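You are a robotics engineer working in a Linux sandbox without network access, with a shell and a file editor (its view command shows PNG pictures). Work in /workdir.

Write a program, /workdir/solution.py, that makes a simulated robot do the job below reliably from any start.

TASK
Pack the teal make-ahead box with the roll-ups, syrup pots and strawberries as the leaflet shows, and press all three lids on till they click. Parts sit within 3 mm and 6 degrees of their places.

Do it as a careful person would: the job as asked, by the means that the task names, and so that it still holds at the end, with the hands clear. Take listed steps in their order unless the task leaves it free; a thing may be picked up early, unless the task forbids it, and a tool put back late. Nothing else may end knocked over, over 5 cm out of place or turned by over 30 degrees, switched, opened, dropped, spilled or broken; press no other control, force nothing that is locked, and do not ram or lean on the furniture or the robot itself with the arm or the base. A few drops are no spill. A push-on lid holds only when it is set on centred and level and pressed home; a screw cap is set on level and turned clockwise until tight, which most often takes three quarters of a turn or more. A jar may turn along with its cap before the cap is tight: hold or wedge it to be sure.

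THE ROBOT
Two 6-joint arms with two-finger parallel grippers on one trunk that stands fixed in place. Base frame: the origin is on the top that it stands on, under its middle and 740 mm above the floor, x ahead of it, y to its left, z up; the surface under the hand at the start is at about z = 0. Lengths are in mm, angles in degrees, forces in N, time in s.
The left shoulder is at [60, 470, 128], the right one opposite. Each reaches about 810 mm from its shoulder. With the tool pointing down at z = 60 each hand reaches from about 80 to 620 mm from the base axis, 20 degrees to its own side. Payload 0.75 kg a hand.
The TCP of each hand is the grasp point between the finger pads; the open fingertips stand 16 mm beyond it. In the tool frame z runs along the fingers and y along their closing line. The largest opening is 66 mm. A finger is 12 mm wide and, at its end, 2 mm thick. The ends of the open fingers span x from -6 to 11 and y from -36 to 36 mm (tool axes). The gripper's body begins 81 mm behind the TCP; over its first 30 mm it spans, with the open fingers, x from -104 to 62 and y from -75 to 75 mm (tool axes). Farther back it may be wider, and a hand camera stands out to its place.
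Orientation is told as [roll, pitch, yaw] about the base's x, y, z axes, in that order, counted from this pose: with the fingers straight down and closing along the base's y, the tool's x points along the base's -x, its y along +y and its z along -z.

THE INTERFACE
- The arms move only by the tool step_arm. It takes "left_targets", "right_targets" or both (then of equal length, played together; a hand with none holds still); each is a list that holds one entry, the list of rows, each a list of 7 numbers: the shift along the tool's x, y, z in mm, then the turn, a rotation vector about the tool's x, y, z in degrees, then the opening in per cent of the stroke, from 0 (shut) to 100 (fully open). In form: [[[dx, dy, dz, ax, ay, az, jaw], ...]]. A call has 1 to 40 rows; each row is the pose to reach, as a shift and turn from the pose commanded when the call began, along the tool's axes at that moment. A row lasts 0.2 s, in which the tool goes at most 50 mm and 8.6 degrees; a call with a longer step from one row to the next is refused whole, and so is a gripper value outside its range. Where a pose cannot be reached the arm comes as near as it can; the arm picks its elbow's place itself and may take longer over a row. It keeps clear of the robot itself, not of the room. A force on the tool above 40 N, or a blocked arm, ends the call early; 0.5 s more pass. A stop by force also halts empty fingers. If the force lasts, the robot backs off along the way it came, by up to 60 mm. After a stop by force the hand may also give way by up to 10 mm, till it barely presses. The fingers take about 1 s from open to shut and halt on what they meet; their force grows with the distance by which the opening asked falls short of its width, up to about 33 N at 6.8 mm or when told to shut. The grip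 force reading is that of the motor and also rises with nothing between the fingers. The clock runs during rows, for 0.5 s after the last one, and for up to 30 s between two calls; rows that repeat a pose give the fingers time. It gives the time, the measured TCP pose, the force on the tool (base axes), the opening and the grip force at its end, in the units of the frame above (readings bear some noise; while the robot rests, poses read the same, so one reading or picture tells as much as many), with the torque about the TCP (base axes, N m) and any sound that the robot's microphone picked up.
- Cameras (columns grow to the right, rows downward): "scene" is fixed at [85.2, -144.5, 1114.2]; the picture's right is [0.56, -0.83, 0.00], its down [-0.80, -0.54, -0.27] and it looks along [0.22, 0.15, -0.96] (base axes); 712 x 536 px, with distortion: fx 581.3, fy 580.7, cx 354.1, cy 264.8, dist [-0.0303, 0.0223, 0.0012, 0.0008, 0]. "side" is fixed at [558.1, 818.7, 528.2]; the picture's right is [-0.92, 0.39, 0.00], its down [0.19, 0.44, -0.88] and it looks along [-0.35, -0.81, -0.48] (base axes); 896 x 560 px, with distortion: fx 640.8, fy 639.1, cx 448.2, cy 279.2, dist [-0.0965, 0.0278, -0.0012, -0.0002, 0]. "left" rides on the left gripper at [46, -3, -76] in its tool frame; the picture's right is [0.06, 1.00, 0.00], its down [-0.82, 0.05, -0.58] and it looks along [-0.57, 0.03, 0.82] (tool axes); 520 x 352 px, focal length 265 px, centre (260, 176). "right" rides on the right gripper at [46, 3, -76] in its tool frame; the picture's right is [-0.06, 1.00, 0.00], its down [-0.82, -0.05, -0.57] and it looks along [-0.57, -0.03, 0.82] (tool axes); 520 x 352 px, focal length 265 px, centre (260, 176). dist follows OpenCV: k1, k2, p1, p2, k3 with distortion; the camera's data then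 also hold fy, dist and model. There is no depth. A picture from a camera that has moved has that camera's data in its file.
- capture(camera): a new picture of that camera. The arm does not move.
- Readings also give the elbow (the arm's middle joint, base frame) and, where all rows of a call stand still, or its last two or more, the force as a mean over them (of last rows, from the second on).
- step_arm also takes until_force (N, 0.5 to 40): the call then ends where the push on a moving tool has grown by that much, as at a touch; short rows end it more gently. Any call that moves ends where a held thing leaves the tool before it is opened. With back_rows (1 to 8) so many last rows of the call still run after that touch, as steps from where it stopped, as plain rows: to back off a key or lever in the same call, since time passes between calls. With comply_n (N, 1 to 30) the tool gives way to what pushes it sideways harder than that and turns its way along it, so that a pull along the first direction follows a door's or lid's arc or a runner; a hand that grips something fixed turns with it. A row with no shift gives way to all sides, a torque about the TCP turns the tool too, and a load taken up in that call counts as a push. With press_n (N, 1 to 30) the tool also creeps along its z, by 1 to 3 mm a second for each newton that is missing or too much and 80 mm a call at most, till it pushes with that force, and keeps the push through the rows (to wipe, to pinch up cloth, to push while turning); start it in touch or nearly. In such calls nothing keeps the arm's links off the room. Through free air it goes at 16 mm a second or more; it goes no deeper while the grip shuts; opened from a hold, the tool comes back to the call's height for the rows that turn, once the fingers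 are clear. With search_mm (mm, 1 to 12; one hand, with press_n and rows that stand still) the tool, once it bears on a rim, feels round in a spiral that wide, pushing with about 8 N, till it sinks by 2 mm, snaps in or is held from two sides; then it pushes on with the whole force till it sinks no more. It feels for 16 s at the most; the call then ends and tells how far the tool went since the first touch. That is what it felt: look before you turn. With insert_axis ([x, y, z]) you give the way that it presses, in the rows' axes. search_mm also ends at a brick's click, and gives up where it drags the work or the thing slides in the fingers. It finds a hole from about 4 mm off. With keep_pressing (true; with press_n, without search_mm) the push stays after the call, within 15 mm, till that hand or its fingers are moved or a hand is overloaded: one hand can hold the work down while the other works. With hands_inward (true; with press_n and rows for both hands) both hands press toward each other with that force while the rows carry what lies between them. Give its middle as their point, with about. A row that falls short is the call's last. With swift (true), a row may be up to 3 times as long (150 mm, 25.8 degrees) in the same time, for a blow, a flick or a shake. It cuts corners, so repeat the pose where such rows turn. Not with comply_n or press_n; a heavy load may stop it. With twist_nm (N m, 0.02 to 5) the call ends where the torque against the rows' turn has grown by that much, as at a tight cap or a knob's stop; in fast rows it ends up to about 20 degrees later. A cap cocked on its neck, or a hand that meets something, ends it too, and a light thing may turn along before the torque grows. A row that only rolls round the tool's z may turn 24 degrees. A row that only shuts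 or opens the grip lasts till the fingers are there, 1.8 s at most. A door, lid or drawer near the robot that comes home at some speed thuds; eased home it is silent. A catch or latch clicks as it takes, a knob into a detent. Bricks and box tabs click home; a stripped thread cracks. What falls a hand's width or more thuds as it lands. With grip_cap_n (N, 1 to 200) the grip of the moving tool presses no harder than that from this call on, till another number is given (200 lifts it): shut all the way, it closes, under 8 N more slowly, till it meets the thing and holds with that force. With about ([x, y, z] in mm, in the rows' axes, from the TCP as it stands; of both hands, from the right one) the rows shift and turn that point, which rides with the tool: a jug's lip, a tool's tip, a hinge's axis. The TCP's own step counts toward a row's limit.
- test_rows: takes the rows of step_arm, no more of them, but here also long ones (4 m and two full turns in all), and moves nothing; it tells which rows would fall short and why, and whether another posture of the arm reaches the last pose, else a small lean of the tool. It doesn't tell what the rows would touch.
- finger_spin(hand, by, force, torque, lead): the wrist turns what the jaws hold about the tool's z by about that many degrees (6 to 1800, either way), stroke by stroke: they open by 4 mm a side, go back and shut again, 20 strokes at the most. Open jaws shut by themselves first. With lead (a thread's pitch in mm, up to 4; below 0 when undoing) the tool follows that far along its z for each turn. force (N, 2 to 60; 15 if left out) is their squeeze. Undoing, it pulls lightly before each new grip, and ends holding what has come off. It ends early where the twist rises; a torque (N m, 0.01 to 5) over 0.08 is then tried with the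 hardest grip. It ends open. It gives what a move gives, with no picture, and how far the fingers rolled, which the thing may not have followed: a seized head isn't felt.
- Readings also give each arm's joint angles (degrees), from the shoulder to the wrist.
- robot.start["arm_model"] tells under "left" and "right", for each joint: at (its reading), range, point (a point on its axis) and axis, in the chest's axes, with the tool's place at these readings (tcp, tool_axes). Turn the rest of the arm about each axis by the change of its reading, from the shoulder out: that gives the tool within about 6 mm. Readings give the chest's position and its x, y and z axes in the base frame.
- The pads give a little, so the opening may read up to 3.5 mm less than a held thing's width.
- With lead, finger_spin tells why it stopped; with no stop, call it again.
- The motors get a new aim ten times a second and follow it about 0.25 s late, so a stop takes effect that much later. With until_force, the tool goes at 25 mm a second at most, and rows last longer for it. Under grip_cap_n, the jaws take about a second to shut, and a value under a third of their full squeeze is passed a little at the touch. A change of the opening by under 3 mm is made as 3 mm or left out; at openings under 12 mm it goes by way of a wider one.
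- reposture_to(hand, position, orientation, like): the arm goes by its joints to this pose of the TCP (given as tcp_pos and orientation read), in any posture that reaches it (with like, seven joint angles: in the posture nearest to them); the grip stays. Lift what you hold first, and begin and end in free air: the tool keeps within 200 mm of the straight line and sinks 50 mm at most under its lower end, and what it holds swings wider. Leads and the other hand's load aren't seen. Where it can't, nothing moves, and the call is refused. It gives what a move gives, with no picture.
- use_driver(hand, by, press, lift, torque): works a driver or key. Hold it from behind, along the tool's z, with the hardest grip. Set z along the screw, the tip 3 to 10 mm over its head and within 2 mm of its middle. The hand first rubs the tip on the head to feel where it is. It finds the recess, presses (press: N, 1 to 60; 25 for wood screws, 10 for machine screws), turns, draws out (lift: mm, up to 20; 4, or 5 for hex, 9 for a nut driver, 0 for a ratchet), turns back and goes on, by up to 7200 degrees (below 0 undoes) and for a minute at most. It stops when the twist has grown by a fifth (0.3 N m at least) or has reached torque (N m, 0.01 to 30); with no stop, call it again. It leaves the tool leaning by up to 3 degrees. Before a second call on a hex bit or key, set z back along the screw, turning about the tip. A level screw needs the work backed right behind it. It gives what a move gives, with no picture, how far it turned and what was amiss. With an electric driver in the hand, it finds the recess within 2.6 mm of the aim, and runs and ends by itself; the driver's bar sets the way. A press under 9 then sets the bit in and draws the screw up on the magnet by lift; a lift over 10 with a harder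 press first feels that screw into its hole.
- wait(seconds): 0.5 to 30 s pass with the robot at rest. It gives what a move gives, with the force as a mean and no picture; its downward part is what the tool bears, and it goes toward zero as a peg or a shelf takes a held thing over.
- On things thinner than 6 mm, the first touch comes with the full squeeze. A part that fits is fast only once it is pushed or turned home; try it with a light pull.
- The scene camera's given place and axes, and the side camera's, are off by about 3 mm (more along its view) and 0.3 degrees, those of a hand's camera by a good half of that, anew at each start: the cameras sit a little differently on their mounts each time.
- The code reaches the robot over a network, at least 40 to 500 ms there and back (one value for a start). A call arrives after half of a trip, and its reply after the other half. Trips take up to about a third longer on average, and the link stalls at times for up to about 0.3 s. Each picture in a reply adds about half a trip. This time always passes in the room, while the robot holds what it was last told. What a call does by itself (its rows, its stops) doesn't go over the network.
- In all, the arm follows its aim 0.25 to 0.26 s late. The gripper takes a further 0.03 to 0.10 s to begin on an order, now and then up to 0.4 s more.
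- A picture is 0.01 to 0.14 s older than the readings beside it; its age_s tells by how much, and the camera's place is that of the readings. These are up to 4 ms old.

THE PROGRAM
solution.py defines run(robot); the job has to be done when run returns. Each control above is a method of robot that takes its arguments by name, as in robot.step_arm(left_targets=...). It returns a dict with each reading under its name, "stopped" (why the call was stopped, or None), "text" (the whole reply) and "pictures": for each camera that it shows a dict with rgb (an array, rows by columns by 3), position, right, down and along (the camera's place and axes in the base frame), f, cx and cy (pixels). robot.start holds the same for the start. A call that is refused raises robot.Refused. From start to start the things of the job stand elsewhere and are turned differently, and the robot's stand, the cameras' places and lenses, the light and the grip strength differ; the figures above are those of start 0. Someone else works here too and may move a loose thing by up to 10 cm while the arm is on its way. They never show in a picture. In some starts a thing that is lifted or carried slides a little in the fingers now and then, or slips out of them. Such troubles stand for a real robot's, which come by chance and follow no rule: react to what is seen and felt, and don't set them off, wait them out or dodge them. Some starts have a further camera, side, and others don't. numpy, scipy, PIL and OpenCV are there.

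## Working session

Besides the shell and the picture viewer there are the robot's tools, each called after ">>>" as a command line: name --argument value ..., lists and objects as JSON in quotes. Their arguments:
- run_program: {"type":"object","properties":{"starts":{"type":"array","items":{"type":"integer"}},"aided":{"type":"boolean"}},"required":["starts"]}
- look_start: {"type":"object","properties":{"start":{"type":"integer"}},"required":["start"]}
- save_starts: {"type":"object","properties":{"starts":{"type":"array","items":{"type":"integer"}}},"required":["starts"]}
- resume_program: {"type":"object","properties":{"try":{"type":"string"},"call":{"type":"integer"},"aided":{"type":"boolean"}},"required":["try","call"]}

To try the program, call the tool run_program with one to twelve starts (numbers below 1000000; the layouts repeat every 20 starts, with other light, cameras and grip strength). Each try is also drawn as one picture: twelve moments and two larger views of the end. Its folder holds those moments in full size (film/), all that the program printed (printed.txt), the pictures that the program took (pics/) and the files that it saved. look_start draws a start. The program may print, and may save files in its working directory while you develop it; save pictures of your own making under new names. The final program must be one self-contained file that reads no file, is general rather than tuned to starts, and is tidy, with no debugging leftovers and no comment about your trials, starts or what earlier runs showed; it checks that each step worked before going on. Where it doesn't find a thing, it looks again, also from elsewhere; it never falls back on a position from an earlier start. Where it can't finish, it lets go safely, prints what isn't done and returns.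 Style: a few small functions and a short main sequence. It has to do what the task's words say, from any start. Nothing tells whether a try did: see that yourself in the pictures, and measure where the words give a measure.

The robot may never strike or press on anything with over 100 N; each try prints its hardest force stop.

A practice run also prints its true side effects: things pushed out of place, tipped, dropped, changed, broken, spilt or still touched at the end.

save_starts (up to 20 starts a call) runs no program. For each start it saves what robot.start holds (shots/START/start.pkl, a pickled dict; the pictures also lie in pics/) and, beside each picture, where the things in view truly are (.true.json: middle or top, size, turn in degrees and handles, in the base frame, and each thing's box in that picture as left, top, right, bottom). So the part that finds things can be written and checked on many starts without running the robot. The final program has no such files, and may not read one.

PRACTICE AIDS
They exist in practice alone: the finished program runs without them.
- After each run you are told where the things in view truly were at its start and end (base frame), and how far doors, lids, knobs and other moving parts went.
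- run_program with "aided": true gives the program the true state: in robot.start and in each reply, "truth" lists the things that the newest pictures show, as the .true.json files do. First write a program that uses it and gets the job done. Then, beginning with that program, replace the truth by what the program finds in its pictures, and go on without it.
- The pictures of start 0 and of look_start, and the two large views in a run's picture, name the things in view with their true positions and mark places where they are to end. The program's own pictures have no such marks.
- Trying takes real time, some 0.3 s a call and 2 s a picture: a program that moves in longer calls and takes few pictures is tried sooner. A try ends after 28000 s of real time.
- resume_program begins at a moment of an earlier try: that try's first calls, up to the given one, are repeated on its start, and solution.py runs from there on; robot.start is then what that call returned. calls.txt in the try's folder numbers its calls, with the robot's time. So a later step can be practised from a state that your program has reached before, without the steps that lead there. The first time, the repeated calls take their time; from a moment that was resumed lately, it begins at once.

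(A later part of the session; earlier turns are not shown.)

View /workdir/w/s.png

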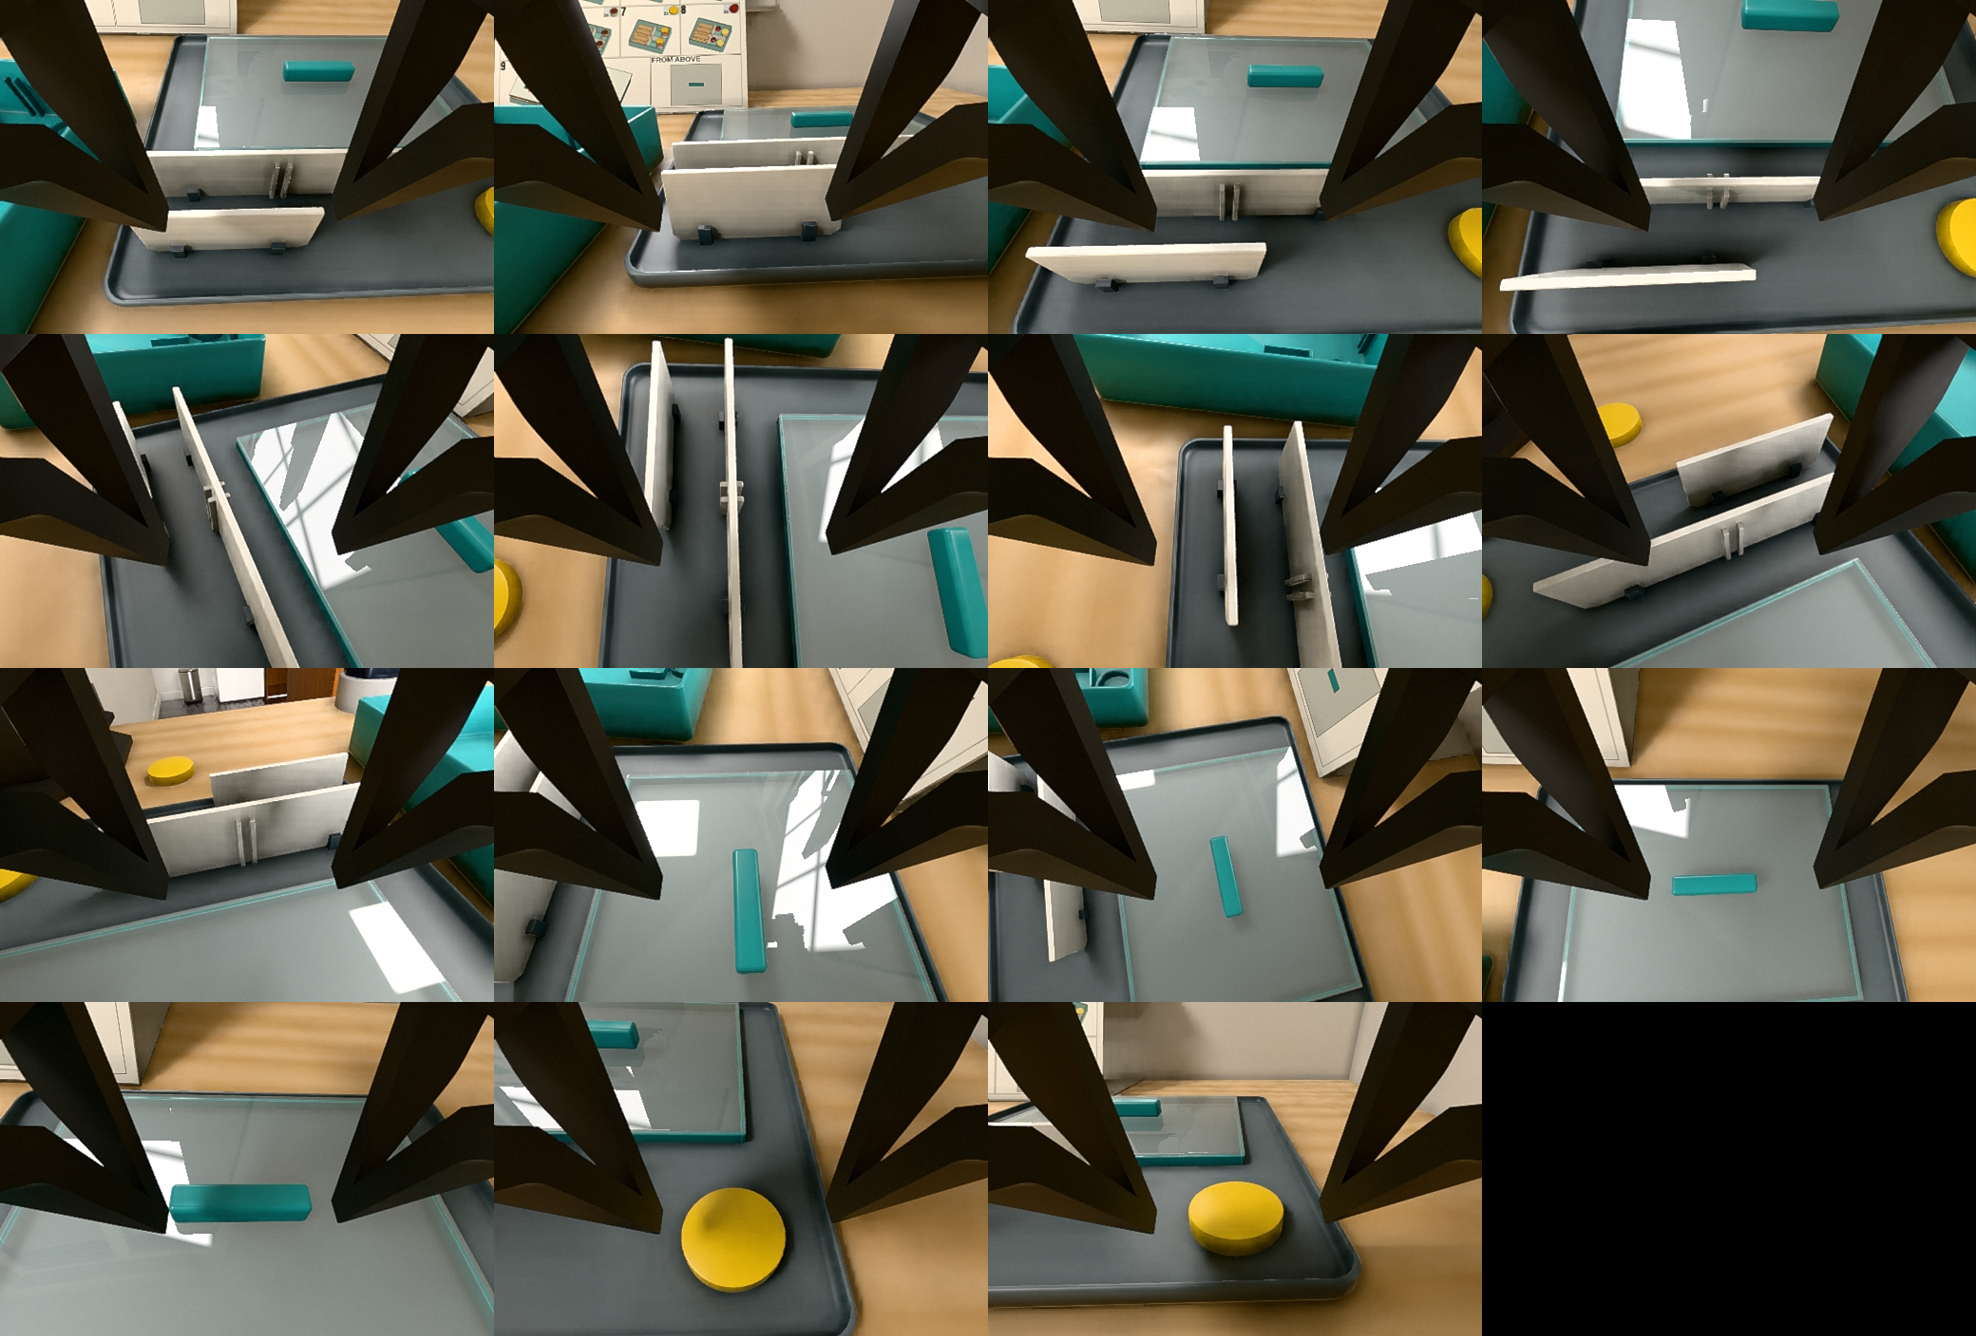

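```bash
cd /workdir; cat > dev/v0.py <<'EOF'
import numpy as np, cv2, pickle
from scipy.spatial import ConvexHull
from scipy.spatial.transform import Rotation as Rot
np.set_printoptions(precision=2, suppress=True, linewidth=200)
def pose(p=(0,0,0), rotvec=(0,0,0)):
    T=np.eye(4); T[:3,:3]=Rot.from_rotvec(rotvec,degrees=True).as_matrix(); T[:3,3]=p; return T
def flat(x,y,z=0,yaw=0): return pose((x,y,z),(0,0,yaw))
def twist(T): return np.r_[T[:3,3],Rot.from_matrix(T[:3,:3]).as_rotvec(degrees=True)]
def moved(T,d): return T@pose(d[:3],d[3:])
def inv(T): return np.linalg.inv(T)
def app(T,P): return np.asarray(P,float)@T[:3,:3].T+T[:3,3]
def unit(v): return v/np.linalg.norm(v,axis=-1,keepdims=True)
def block(x,y,z): return np.array([(a,b,c) for a in x for b in y for c in z],float)
def disc(r,z,n=32,c=(0,0)):
    a=np.arange(n)*2*np.pi/n; return np.c_[c[0]+r*np.cos(a),c[1]+r*np.sin(a),np.full(n,z)]
class Shape:
    def __init__(s,solids,spacing=3.):
        s.solids=[];rows=[]
        for k,pts in enumerate(solids):
            h=ConvexHull(pts); eq=h.equations
            s.solids.append((h.points[h.vertices],np.unique(eq.round(5),axis=0)))
            for i,tri in enumerate(h.simplices):
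                for c,j in enumerate(h.neighbors[i]):
                    if j>i and eq[i,:3]@eq[j,:3]<.9999:
                        a,b=h.points[np.delete(tri,c)]; L=np.linalg.norm(b-a); n=max(1,round(L/spacing))
                        rows+=[np.r_[a+(b-a)*(m+.5)/n,(b-a)/L,eq[i,:3],eq[j,:3],L/n/spacing,k] for m in range(n)]
        rows=np.array(rows); s.pts,s.dirs,s.n1,s.n2=np.split(rows[:,:12],4,axis=1); s.w=rows[:,12]; s.k=rows[:,13].astype(int)
        s.sharp=(s.n1*s.n2).sum(1)<.75
    def depth(s,T,rays,grow=0.):
        """z of first hit of rays (x,y,1)"""
        out=np.full(len(rays),np.inf); Ti=inv(T); o=Ti[:3,3]; d=rays@Ti[:3,:3].T
        for v,eq in s.solids:
            c=app(T,v); sel=slice(None)
            if c[:,2].min()>5:
                q=c[:,:2]/c[:,2:]; m=(abs(grow)*2+.1)/c[:,2].min()
                sel=np.flatnonzero(((rays[:,:2]>q.min(0)-m)&(rays[:,:2]<q.max(0)+m)).all(1))
                if not len(sel): continue
            a=d[sel]@eq[:,:3].T; t=-(eq[:,:3]@o+eq[:,3]-grow)/np.where(abs(a)<1e-9,1e-9,a)
            t0=np.where(a<0,t,0).max(1); t1=np.where(a>=0,t,np.inf).min(1)
            out[sel]=np.minimum(out[sel],np.where(t0<t1,t0,np.inf))
        return out
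class View:
    def __init__(s,pic):
        s.rgb=pic['rgb']; s.f=pic['f']; s.c=np.array([pic['cx'],pic['cy']])-.5
        s.T=np.eye(4); s.T[:3,:3]=Rot.from_matrix(np.c_[pic['right'],pic['down'],pic['along']]).as_matrix(); s.T[:3,3]=pic['position']
        s.img=cv2.GaussianBlur(s.rgb.astype(np.float32),(0,0),.6)
    def pix(s,P): return P[:,:2]/P[:,2:]*s.f+s.c
    def rays(s,uv): return np.c_[(uv-s.c)/s.f,np.ones(len(uv))]
def sample(img,uv): return cv2.remap(img,uv[...,0].astype(np.float32),uv[...,1].astype(np.float32),cv2.INTER_LINEAR,borderMode=cv2.BORDER_REPLICATE)
def edges(v,sh,T,others=()):
    P=app(T,sh.pts); R=T[:3,:3]
    f1=((sh.n1@R.T)*P).sum(1)<0; f2=((sh.n2@R.T)*P).sum(1)<0
    i=np.flatnonzero(np.where(sh.sharp,f1|f2,f1^f2)&(P[:,2]>20))
    uv=v.pix(P[i]); ok=((uv>2)&(uv<np.array(v.rgb.shape[1::-1])-3)).all(1); i=i[ok]; uv=uv[ok]
    rays=v.rays(uv); d=sh.depth(T,rays,-.15)
    for o,To,g in others: d=np.minimum(d,o.depth(To,rays,g))
    ok=d>P[i,2]-.3; i=i[ok]; uv=uv[ok]; P=P[i]
    t=v.pix(P+.1*sh.dirs[i]@R.T)-uv; L=np.linalg.norm(t,axis=1)*10; t=unit(t+1e-9); n=np.c_[-t[:,1],t[:,0]]
    g=np.c_[n,-(n*P[:,:2]).sum(1)/P[:,2]]*(v.f/P[:,2:])@R
    J=np.c_[g,np.radians(np.cross(sh.pts[i],g))]
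    side=np.isfinite(sh.depth(T,v.rays(uv+1.5*n))).astype(int)-np.isfinite(sh.depth(T,v.rays(uv-1.5*n)))
    return i,uv,n,J,side,sh.w[i]*np.minimum(1,L)
def draw(v,items,scale=3,others=()):
    im=cv2.resize(v.rgb[:,:,::-1],None,fx=scale,fy=scale,interpolation=cv2.INTER_CUBIC)
    for sh,T,col in items:
        for p in edges(v,sh,T,others)[1]: cv2.circle(im,tuple(np.round(((p+.5)*scale-.5)*4).astype(int)),4,col,-1,shift=2)
    return im
def teal(img):
    r,g,b=np.moveaxis(img,-1,0); return np.clip(((g+b)/2-r)/((g+b)/2+r+20)*6-.5,0,1)
def fit(v,sh,T,sig,member,others=(),ranges=(30,12,5,3),mask=None):
    T0=T.copy(); prior=np.diag(1/np.array(sig,float)**2)
    for R in ranges:
        i,uv,n,J,side,w0=edges(v,sh,T,others)
        if len(i)<10: return T,None,0
        u=np.arange(-R-3,R+3.1,.5); t=np.c_[n[:,1],-n[:,0]]
        g=uv[:,None]+u[None,:,None]*n[:,None]
        prof=sum(sample(v.img,g+k*t[:,None]) for k in (-1,0,1))/3
        m=member(prof); lg=np.log(prof+25)
        G=np.linalg.norm(lg[:,2:]-lg[:,:-2],axis=2); G=np.pad(G,((0,0),(1,1)))
        a,b,c=np.roll(G,1,1),G,np.roll(G,-1,1)
        pk=(b>a)&(b>=c); pk[:,:5]=pk[:,-5:]=False
        pos=u+.25*(a-c)/np.minimum(a-2*b+c,-1e-6)
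        mp,mm=np.roll(m,-5,1),np.roll(m,5,1)
        cls=np.where(side[:,None]==0,.5*mp*mm*(R<10),np.clip(side[:,None]*(mp-mm),0,1))
        S=pk*cls*G**2/(G**2+.04**2)
        if mask is not None: S*=sample(mask,g)<.01
        pos=np.where(pk,pos,0); d=np.zeros(6); e0=twist(inv(T0)@T)
        for s in np.geomspace(R/2,max(.6,R/8),8):
            r=pos-(J@d)[:,None]; k=S*np.exp(-.5*(r/s)**2); tot=k.sum(1); r=(k*r).sum(1)/(tot+1e-9)
            w=w0*tot/(tot+.15)/s**2/4
            H=J.T@(J*w[:,None]); d+=np.linalg.solve(H+prior,J.T@(w*r)-prior@(e0+d))
        T=moved(T,d)
    return T,H,float((w0*tot/(tot+.15)).sum()/w0.sum())
def fingermask(v):
    hsv=v.img.max(2); m=((hsv<70)&(teal(v.img)<.6)).astype(np.uint8)
    m=cv2.morphologyEx(m,cv2.MORPH_OPEN,np.ones((5,5),np.uint8))
    return cv2.dilate(m,np.ones((7,7),np.uint8)).astype(np.float32)
def walls(a=115,b=93,h=56,t=3,c=2):
    S=[]
    for s in (-1,1):
        S.append(block((-a+c,a-c),(s*(b-t),s*b),(0,h))); S.append(block((s*(a-t),s*a),(-b+c,b-c),(0,h)))
    return S+[block((-a+c,a-c),(-b+c,b-c),(0,3))]
EOF
cat > dev/t1.py <<'EOF'
import sys; sys.path.insert(0,'dev')
from v0 import *
L=[l for l in pickle.load(open('runs/005_start12/log.pkl','rb')) if l['kind']=='snap' and l['tag']=='box']
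B=flat(266,-33,0,-7); sh=Shape(walls()); out=[];ims=[]
for k,l in enumerate(L):
    v=View(l['r']['pictures'][l['side']]); T0=inv(v.T)@B
    T,H,q=fit(v,sh,T0,[15,15,10,4,4,4],teal,mask=fingermask(v),ranges=(50,30,15,8,4,3))
    C=B@inv(T); e=C@inv(v.T)
    print(k,l['side'],v.T[:3,3],C[:3,3]-v.T[:3,3],twist(e)[3:],round(q,2))
    out.append(T)
    if k in (1,5,30,35): ims.append(draw(v,[(sh,T0,(0,0,255)),(sh,T,(0,255,255))],2))
pickle.dump(out,open('w/T12.pkl','wb'))
cv2.imwrite('w/s.png',np.vstack([np.hstack(ims[:2]),np.hstack(ims[2:])]))
EOF
time python3 dev/t1.py
```

```text
0 right [167.2 -18.7 248.7] [-8.74  5.24 -5.16] [-0.86 -4.84  1.  ] 0.45
1 right [280.1 -24.5 206.2] [-1.45  3.91 -5.33] [-1.17 -3.16  0.28] 0.42
2 right [181.6 -40.9 160.4] [10.66  7.93 -9.43] [-0.39 -3.41  2.49] 0.3
3 right [193.2 -39.8 253.4] [-6.27 -0.65 -5.12] [ 0.86 -4.31 -0.19] 0.44
4 right [268.6 -64.3 204.7] [ 1.66 -0.98 -3.26] [ 0.42 -2.74  1.09] 0.45
5 right [253.2 -60.8 168.8] [-0.23  9.38 -3.11] [-2.55 -2.78  1.06] 0.39
6 right [ 289.3 -109.3  240.9] [0.37 8.91 1.21] [-1.68 -2.74  1.07] 0.37
7 right [216.9 -14.3 209.5] [-7.58  4.43  0.96] [-0.02 -4.13  0.12] 0.46
8 right [ 266.9 -105.6  165.4] [-11.91  12.94   3.2 ] [-3.41 -4.49 -0.88] 0.39
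9 right [ 309.7 -116.1  238.3] [-3.14  0.59 -0.71] [ 0.24 -3.32  0.82] 0.42
10 right [214.5 -34.3 209.4] [-6.95  6.41  2.22] [-0.11 -3.82  0.95] 0.57
11 right [246.5 -25.4 186.5] [-7.12  6.77  2.23] [-0.46 -4.01  0.85] 0.54
12 right [283.8 -89.5 243.1] [-4.29  7.11 -0.39] [-1.61 -3.62 -0.25] 0.38
13 right [275.6 -56.3 208.4] [-1.85  3.59 -1.39] [-0.59 -3.08  0.68] 0.48
14 right [210.  -14.9 180.5] [-7.18  8.27 -2.97] [-1.11 -4.43  0.03] 0.39
15 right [206.4 -35.4 246.4] [-0.22  6.36 -5.35] [-1.57 -3.28  0.33] 0.44
16 right [229.8 -33.4 204.5] [ 0.39  5.3  -5.07] [-1.31 -3.45  0.49] 0.37
17 right [200.1 -33.6 166.4] [10.81 -2.48 -3.65] [ 0.83 -1.44  2.82] 0.29
18 right [225.5  -0.2 243.1] [-2.21  1.26 -1.86] [-0.26 -3.34  0.49] 0.46
19 right [221.4   6.7 204.5] [-2.74 -0.27 -0.22] [ 0.58 -3.44  1.01] 0.45
20 right [295.4 -44.7 185.6] [-14.59   4.1   -1.91] [-0.99 -5.22  3.13] 0.35
21 right [343.8 -18.4 251. ] [-1.22  5.02 -2.92] [-2.28 -2.7   0.22] 0.49
22 right [263.   25.5 213.7] [1.2  5.   1.28] [-0.95 -2.97  0.23] 0.36
23 right [254.3 -61.3 175.7] [23.3  -5.01  1.55] [ 2.58  3.26 -1.31] 0.43
24 right [237.1 -43.4 249.3] [ 3.75  7.24 -3.01] [-2.09 -2.38  0.51] 0.54
25 right [274.5 -37.  205.1] [ 21.75 -17.83 -12.53] [5.38 2.09 4.87] 0.31
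26 right [224.5  -1.7 171.5] [-7.93 -6.56 -1.62] [ 1.84 -4.42  3.56] 0.3
27 left [228.  -17.1 243.9] [ 1.8  -4.66  0.44] [ 1.79 -0.46  1.07] 0.42
28 left [193.8 -15.5 178.2] [-4.42 -4.3  -0.35] [ 1.74 -1.34  1.83] 0.36
29 left [221.9 -49.7 169.9] [ 28.48 -30.03  -4.49] [8.25 3.62 8.25] 0.33
30 left [219.7   3.6 235.8] [-3.05 -6.44  2.24] [ 2.52 -1.2   1.2 ] 0.42
31 left [188.8  12.  180.5] [-1.65 -4.54  1.88] [ 2.22 -1.01  0.93] 0.39
32 left [210.3 -13.  173.5] [-0.34 -5.01  0.89] [ 2.4  -1.13  0.92] 0.41
33 left [259.5  21.7 236.6] [1.93 1.66 3.72] [ 0.83 -0.5   1.03] 0.45
34 left [205.5  14.3 181.7] [ 1.03 -1.32  2.89] [ 1.48 -0.64  0.8 ] 0.34
35 left [230.3  20.9 169.2] [ 1.03 -0.27  2.33] [ 1.35 -0.54  0.66] 0.34
36 left [288.2  19.2 235.3] [1.04 1.66 1.82] [ 0.52 -0.55  1.13] 0.55
37 left [241.7   2.  208. ] [0.84 1.34 1.82] [ 0.23 -0.72  1.04] 0.49
38 left [274.5   4.9 181.3] [ 2.6  -0.59  2.65] [ 1.03 -0.64  0.71] 0.37
39 left [191.7  20.9 232. ] [-3.84 -4.05  0.95] [ 1.78 -1.61  1.16] 0.47
40 left [280.5  42.3 194.1] [-0.9  -3.17  4.3 ] [ 2.35 -0.48  0.89] 0.45
41 left [281.8  18.3 177.6] [ 2.2  -0.48 -0.55] [ 1.52 -0.73  0.82] 0.38
42 left [177.4 -57.  230. ] [-2.14 -6.45 -1.55] [ 2.04 -1.4   1.71] 0.39
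43 left [239.5   2.7 193.4] [ 0.15 -4.    0.44] [ 1.98 -0.41  0.69] 0.54
44 left [254.2 -34.3 176.3] [ 1.7  -0.2  -0.11] [ 0.74 -0.11  0.76] 0.42
45 left [252.3 -32.3 243.9] [ 5.58 -8.72  0.89] [2.61 0.79 1.1 ] 0.47
46 left [233.9 -37.4 193.6] [ 1.24 -4.96  0.73] [ 1.54 -0.02  0.65] 0.41
47 left [242.9 -39.6 178.2] [-0.83 -6.71 -0.37] [ 2.31 -0.73  0.27] 0.44
48 left [298.4 -85.7 244. ] [ 2.66 -4.27  0.6 ] [ 1.95 -0.06  1.43] 0.47
49 left [293.5 -75.2 216.8] [ 7.47 -1.51 -1.34] [1.1  1.23 0.9 ] 0.41
50 left [282.7  -4.3 183.2] [ 6.7   3.11 -0.15] [-0.83  1.34  1.19] 0.39
51 left [227.6   6.1 262. ] [ 4.94 -8.68  2.83] [2.47 0.66 1.17] 0.58
52 left [260.4 -69.  216.8] [ 2.98 -1.43  0.75] [0.85 0.22 1.13] 0.42
53 left [246.9 -44.6 181.5] [ 3.72 -5.04 -0.18] [1.97 0.67 1.32] 0.44
real	0m2.891s
user	0m2.871s
sys	0m0.156s
```

View /workdir/w/s.png

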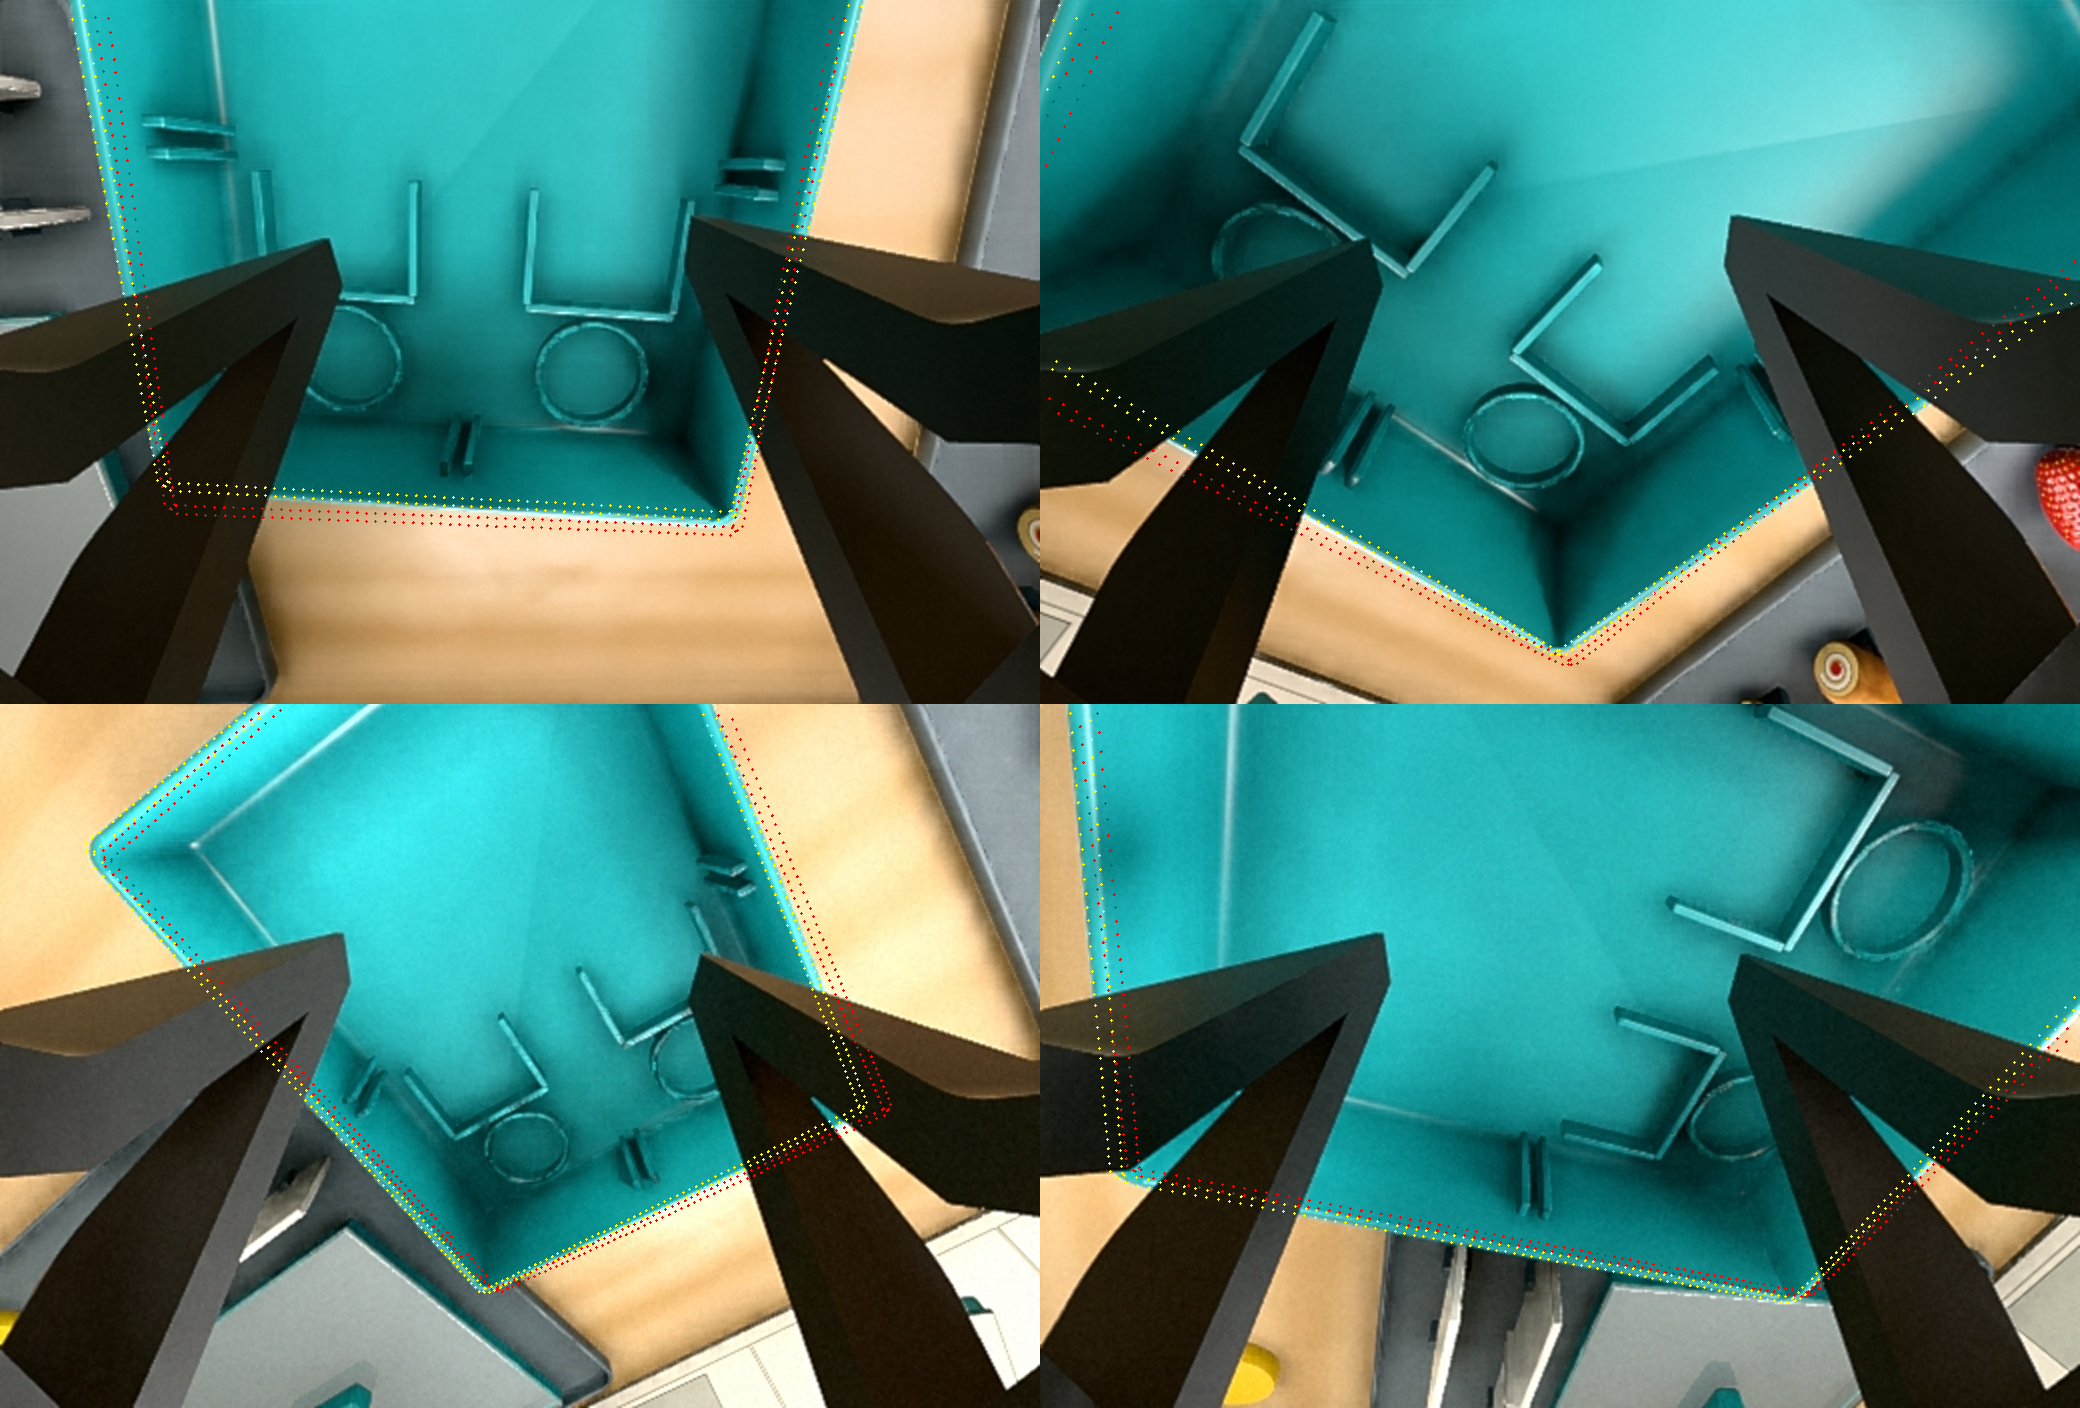

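```bash
cd /workdir; cat >> dev/v0.py <<'EOF'
def ortho(views,Ts,origin,ex,ey,ur,vr,res,masks=None):
    us=np.arange(ur[0],ur[1],res); vs=np.arange(vr[1],vr[0],-res); U,V=np.meshgrid(us,vs)
    P=np.array(origin)+U[...,None]*np.array(ex)+V[...,None]*np.array(ey); acc=0;wt=1e-6
    for k,(v,T) in enumerate(zip(views,Ts)):
        uv=v.pix(app(T,P.reshape(-1,3))).reshape(*U.shape,2)
        im=cv2.remap(v.rgb,uv[...,0].astype(np.float32),uv[...,1].astype(np.float32),cv2.INTER_CUBIC).astype(float)
        m=((uv>1)&(uv<np.array([518,350]))).all(-1)*(1 if masks is None else sample(masks[k],uv)<.01)
        acc=acc+im*m[...,None]; wt=wt+m
    im=np.clip(acc/wt[...,None],0,255).astype(np.uint8)[:,:,::-1].copy()
    for u in range(int(np.ceil(ur[0]/10))*10,int(ur[1]),10):
        x=int(round((u-ur[0])/res)); cv2.line(im,(x,0),(x,8),(0,0,255)); cv2.putText(im,str(u),(x-10,20),0,.4,(0,0,255))
        for w in range(int(np.ceil(vr[0]/10))*10,int(vr[1]),10):
            y=int(round((vr[1]-w)/res)); cv2.circle(im,(x,y),1,(0,0,255),-1); cv2.putText(im,str(w),(0,y+4),0,.4,(0,0,255))
    return im
EOF
cat > dev/t2.py <<'EOF'
import sys; sys.path.insert(0,'dev')
from v0 import *
L=[l for l in pickle.load(open('runs/005_start12/log.pkl','rb')) if l['kind']=='snap' and l['tag']=='box']
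Ts=pickle.load(open('w/T12.pkl','rb'))
ks=[0,3,10,11,13,15,18,21,24,30,33,36,37,39,43,48,51]
V=[View(L[k]['r']['pictures'][L[k]['side']]) for k in ks]; M=[fingermask(v) for v in V]; Ts=[Ts[k] for k in ks]
ims=[ortho(V,Ts,(0,0,z),(1,0,0),(0,1,0),(-10,120),(-100,100),.2,M) for z in (6,11,38)]
cv2.imwrite('w/s.png',np.hstack(ims))
EOF
python3 dev/t2.py
```

```text
(no output)
```

View /workdir/w/s.png

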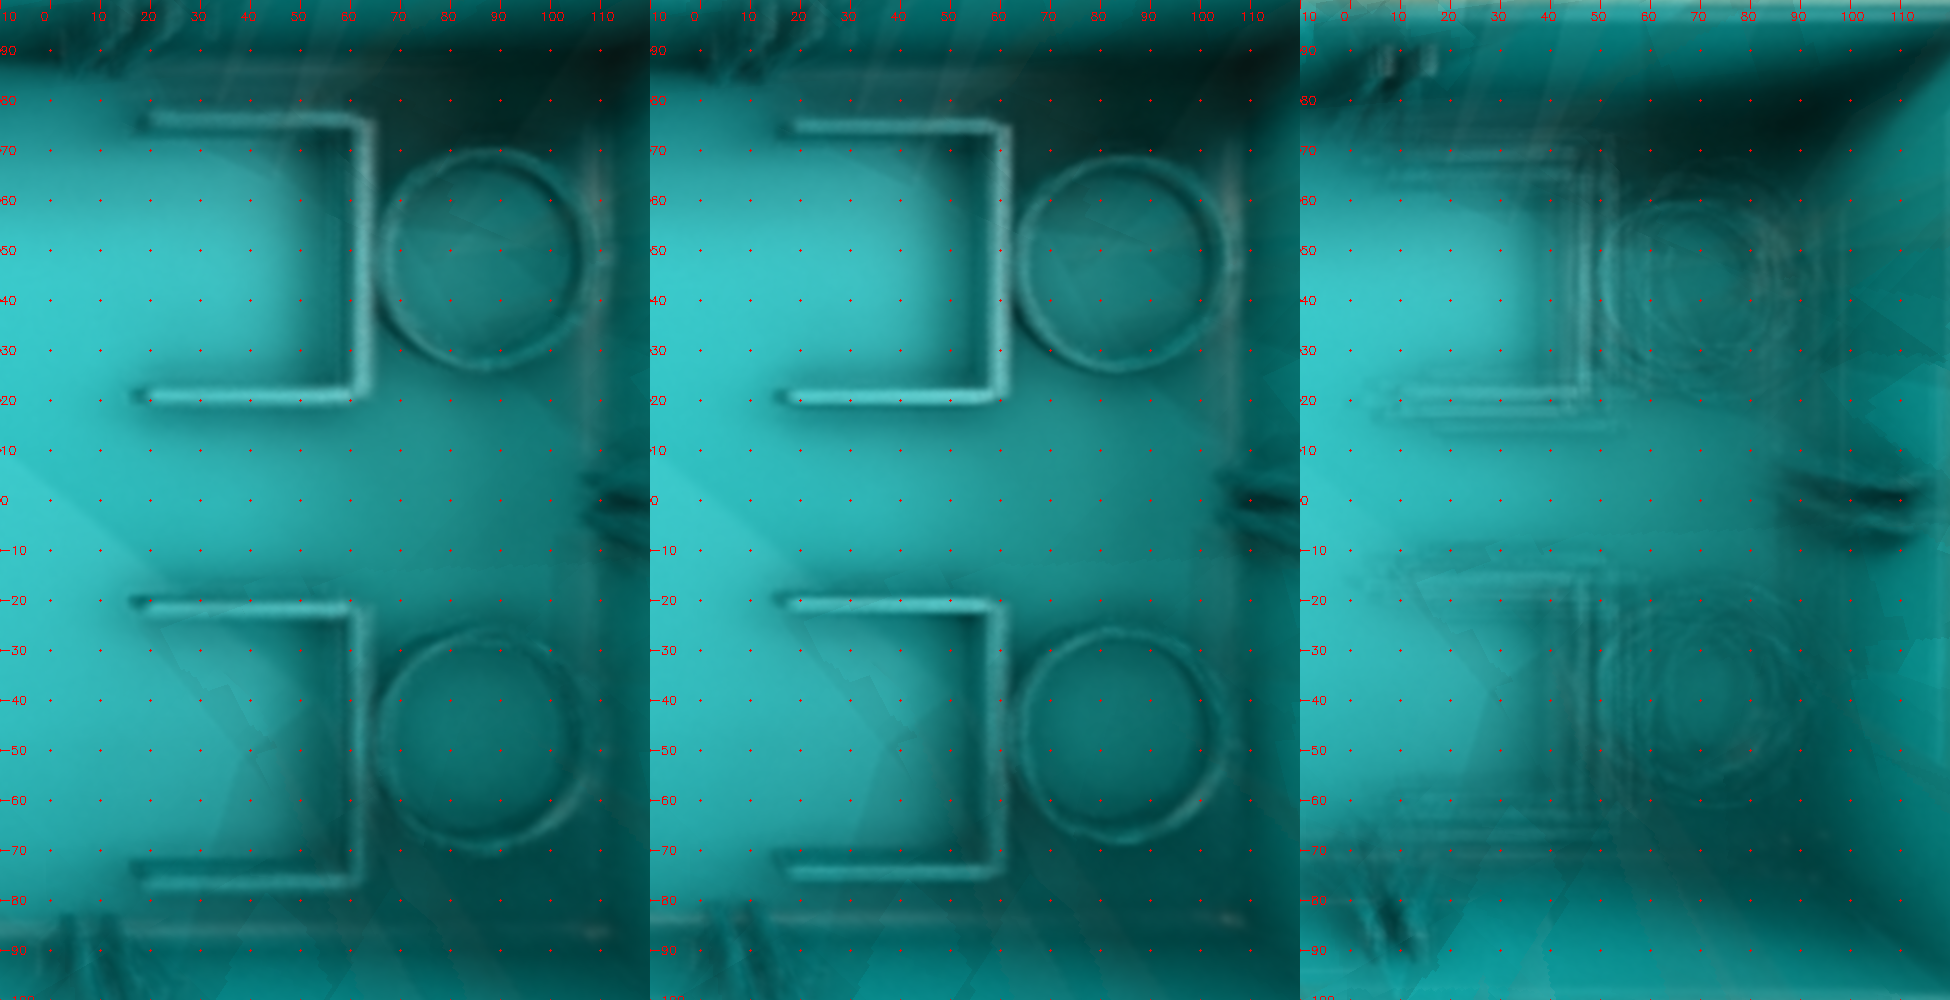

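```bash
cd /workdir; cat >> dev/v0.py <<'EOF'
def ringsolids(c,r0,r1,z0,z1,n=24):
    a,b,c2,d=disc(r0,z0,n,c),disc(r1,z0,n,c),disc(r0,z1,n,c),disc(r1,z1,n,c)
    return [np.array([P[j%n] for P in (a,b,c2,d) for j in (i,i+1)]) for i in range(n)]
def boxsolids(fz=11,x0=17.5,x1=60,y0=21,y1=74.5,t=1.2):
    S=walls()
    for s in (-1,1):
        for y in (y0,y1): S.append(block((x0,x1-t),(s*y-t,s*y+t),(2,fz)))
        S.append(block((x1-t,x1+t),(s*y0,s*y1),(2,fz)))
    return S
EOF
cat > dev/t3.py <<'EOF'
import sys; sys.path.insert(0,'dev')
from v0 import *
L=[l for l in pickle.load(open('runs/005_start12/log.pkl','rb')) if l['kind']=='snap' and l['tag']=='box']
B=flat(266,-33,0,-7); sh=Shape(boxsolids()); out=[];V=[];M=[]
for k,l in enumerate(L):
    v=View(l['r']['pictures'][l['side']]); 
    C=v.T.copy(); e=[-1,-3.4,.6] if l['side']=='right' else [1.7,-.5,1]
    C[:3,:3]=pose(rotvec=e)[:3,:3]@C[:3,:3]; C[:3,3]+=[-3,5,-2] if l['side']=='right' else [1,-3,1]
    T0=inv(C)@B; m=fingermask(v)
    T,H,q=fit(v,sh,T0,[5,5,5,1,1,1],teal,mask=m,ranges=(20,12,8))
    T,H,q=fit(v,sh,T,[15,15,10,4,4,4],teal,mask=m,ranges=(8,6,4,3))
    C=B@inv(T); e=C@inv(v.T)
    print(k,l['side'],v.T[:3,3],C[:3,3]-v.T[:3,3],twist(e)[3:],round(q,2))
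    out.append(T);V.append(v);M.append(m)
pickle.dump(out,open('w/T12.pkl','wb'))
ims=[ortho(V,out,(0,0,z),(1,0,0),(0,1,0),(-10,120),(-100,100),.2,M) for z in (8,11,36)]
cv2.imwrite('w/s.png',np.hstack(ims))
EOF
python3 dev/t3.py | awk 'NR%2==0'
```

```text
1 right [280.1 -24.5 206.2] [-1.27  5.49 -5.57] [-1.62 -3.14  0.25] 0.47
3 right [193.2 -39.8 253.4] [-6.92  8.2  -4.66] [-1.27 -4.5  -0.25] 0.49
5 right [253.2 -60.8 168.8] [ 0.07  6.24 -3.66] [-1.71 -2.82  1.32] 0.45
7 right [216.9 -14.3 209.5] [-9.93  6.56 -0.79] [-0.42 -4.82 -0.06] 0.5
9 right [ 309.7 -116.1  238.3] [-3.32  0.03 -1.09] [ 0.43 -3.4   0.86] 0.46
11 right [246.5 -25.4 186.5] [-6.46  6.04  2.35] [-0.24 -3.91  0.94] 0.52
13 right [275.6 -56.3 208.4] [-2.73  5.42 -1.88] [-1.01 -3.46  0.33] 0.55
15 right [206.4 -35.4 246.4] [-1.8   7.2  -5.35] [-1.75 -3.47  0.28] 0.48
17 right [200.1 -33.6 166.4] [-11.49   6.2   -5.45] [-1.37 -4.91  1.34] 0.32
19 right [221.4   6.7 204.5] [-3.04  1.62 -1.16] [-0.02 -3.49  1.19] 0.49
21 right [343.8 -18.4 251. ] [-1.77  5.83 -2.65] [-2.42 -2.83  0.31] 0.54
23 right [254.3 -61.3 175.7] [-4.46  9.77  0.55] [-2.62 -3.11  2.44] 0.43
25 right [274.5 -37.  205.1] [-0.67  4.39 -5.89] [-1.95 -2.66  1.  ] 0.46
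27 left [228.  -17.1 243.9] [ 0.08 -4.31  0.45] [ 1.72 -0.72  1.01] 0.48
29 left [221.9 -49.7 169.9] [-3.15 -5.2  -1.61] [ 2.15 -1.72  1.33] 0.36
31 left [188.8  12.  180.5] [-2.21 -3.29  1.08] [ 1.76 -1.11  1.17] 0.41
33 left [259.5  21.7 236.6] [ 0.69 -2.    3.73] [ 1.51 -0.76  1.22] 0.51
35 left [230.3  20.9 169.2] [0.23 0.83 1.85] [ 1.03 -0.68  0.98] 0.41
37 left [241.7   2.  208. ] [-0.16 -0.21  2.7 ] [ 0.69 -1.09  1.14] 0.47
39 left [191.7  20.9 232. ] [-4.2  -3.19  0.41] [ 1.55 -1.7   1.21] 0.51
41 left [281.8  18.3 177.6] [ 4.92 -2.28  1.98] [2.01 0.66 1.11] 0.46
43 left [239.5   2.7 193.4] [ 0.22 -4.5   0.64] [ 2.14 -0.34  0.75] 0.46
45 left [252.3 -32.3 243.9] [ 6.28 -8.77  1.03] [2.6  0.94 1.11] 0.52
47 left [242.9 -39.6 178.2] [ 3.65 -2.9   0.38] [1.12 0.44 1.06] 0.48
49 left [293.5 -75.2 216.8] [6.56 3.3  1.57] [0.17 0.57 1.68] 0.43
51 left [227.6   6.1 262. ] [ 4.84 -8.44  2.86] [2.42 0.68 1.18] 0.6
53 left [246.9 -44.6 181.5] [ 4.14 -5.6  -0.22] [2.11 0.74 1.29] 0.48
```

View /workdir/w/s.png

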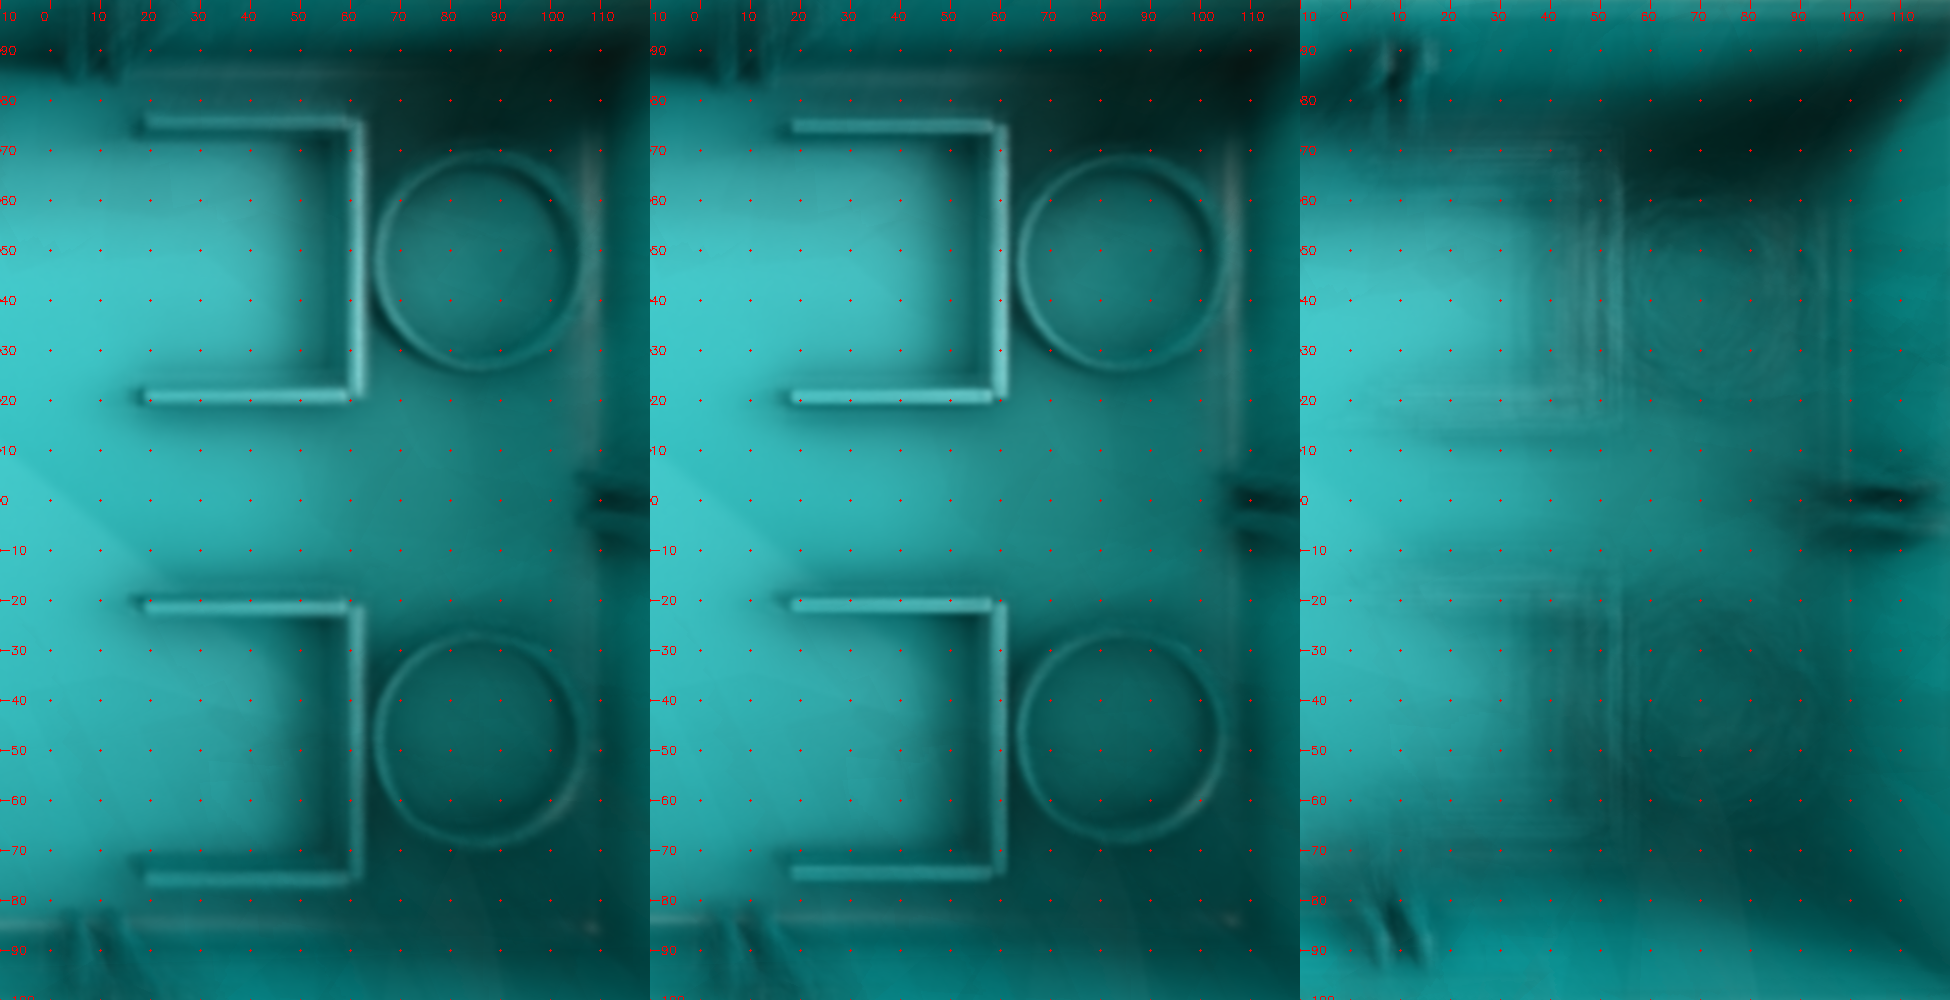

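```bash
cd /workdir; cat > dev/t4.py <<'EOF'
import sys; sys.path.insert(0,'dev')
from v0 import *
L=[l for l in pickle.load(open('runs/005_start12/log.pkl','rb')) if l['kind']=='snap' and l['tag']=='box']
Ts=pickle.load(open('w/T12.pkl','rb'))
V=[View(l['r']['pictures'][l['side']]) for l in L]; M=[fingermask(v) for v in V]
rows=[]
for o,ex,n in [((0,85,0),(1,0,0),(0,-1,0)),((0,-85,0),(1,0,0),(0,1,0)),((107,-10,0),(0,1,0),(-1,0,0))]:
    sc=[]
    for k,(v,T) in enumerate(zip(V,Ts)):
        P=np.array(o)+np.array(ex)*10+np.array([[0,0,z] for z in (5,25,45)]); c=inv(T)[:3,3]; uv=v.pix(app(T,P))
        if ((uv>5)&(uv<[515,345])).all() and sample(M[k],uv[None]).max()<.01:
            d=c-P[1]; sc.append((d@n/np.linalg.norm(d)**2,k,c))
    sc.sort(key=lambda a:-a[0]); print([(k,c) for _,k,c in sc[:6]])
    rows.append(np.hstack([ortho([V[k]],[Ts[k]],o,ex,(0,0,1),(-10,30),(-5,62),.125) for _,k,_ in sc[:6]]))
cv2.imwrite('w/s.png',np.vstack(rows))
EOF
python3 dev/t4.py
```

```text
[(8, array([  8.09, -66.53, 165.51])), (53, array([-12.75, -18.89, 181.28])), (47, array([-18.15, -11.8 , 178.58])), (2, array([-95.15, -13.11, 156.98])), (4, array([  6.67, -28.65, 201.7 ])), (46, array([-27.88, -10.82, 194.39]))]
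[(35, array([-41.87,  50.  , 171.05])), (38, array([  9.32,  39.15, 183.41])), (26, array([-50.6 ,  21.48, 169.95])), (40, array([  8.95,  76.1 , 195.85])), (20, array([ 27.31,   4.35, 182.12])), (44, array([ -9.53,  -4.57, 176.18]))]
[(17, array([-77.5 ,  -3.87, 160.95])), (2, array([-95.15, -13.11, 156.98])), (5, array([-10.  , -22.95, 165.14])), (29, array([-44.23, -27.5 , 168.29])), (26, array([-50.6 ,  21.48, 169.95])), (32, array([-58.88,  10.84, 173.76]))]
```

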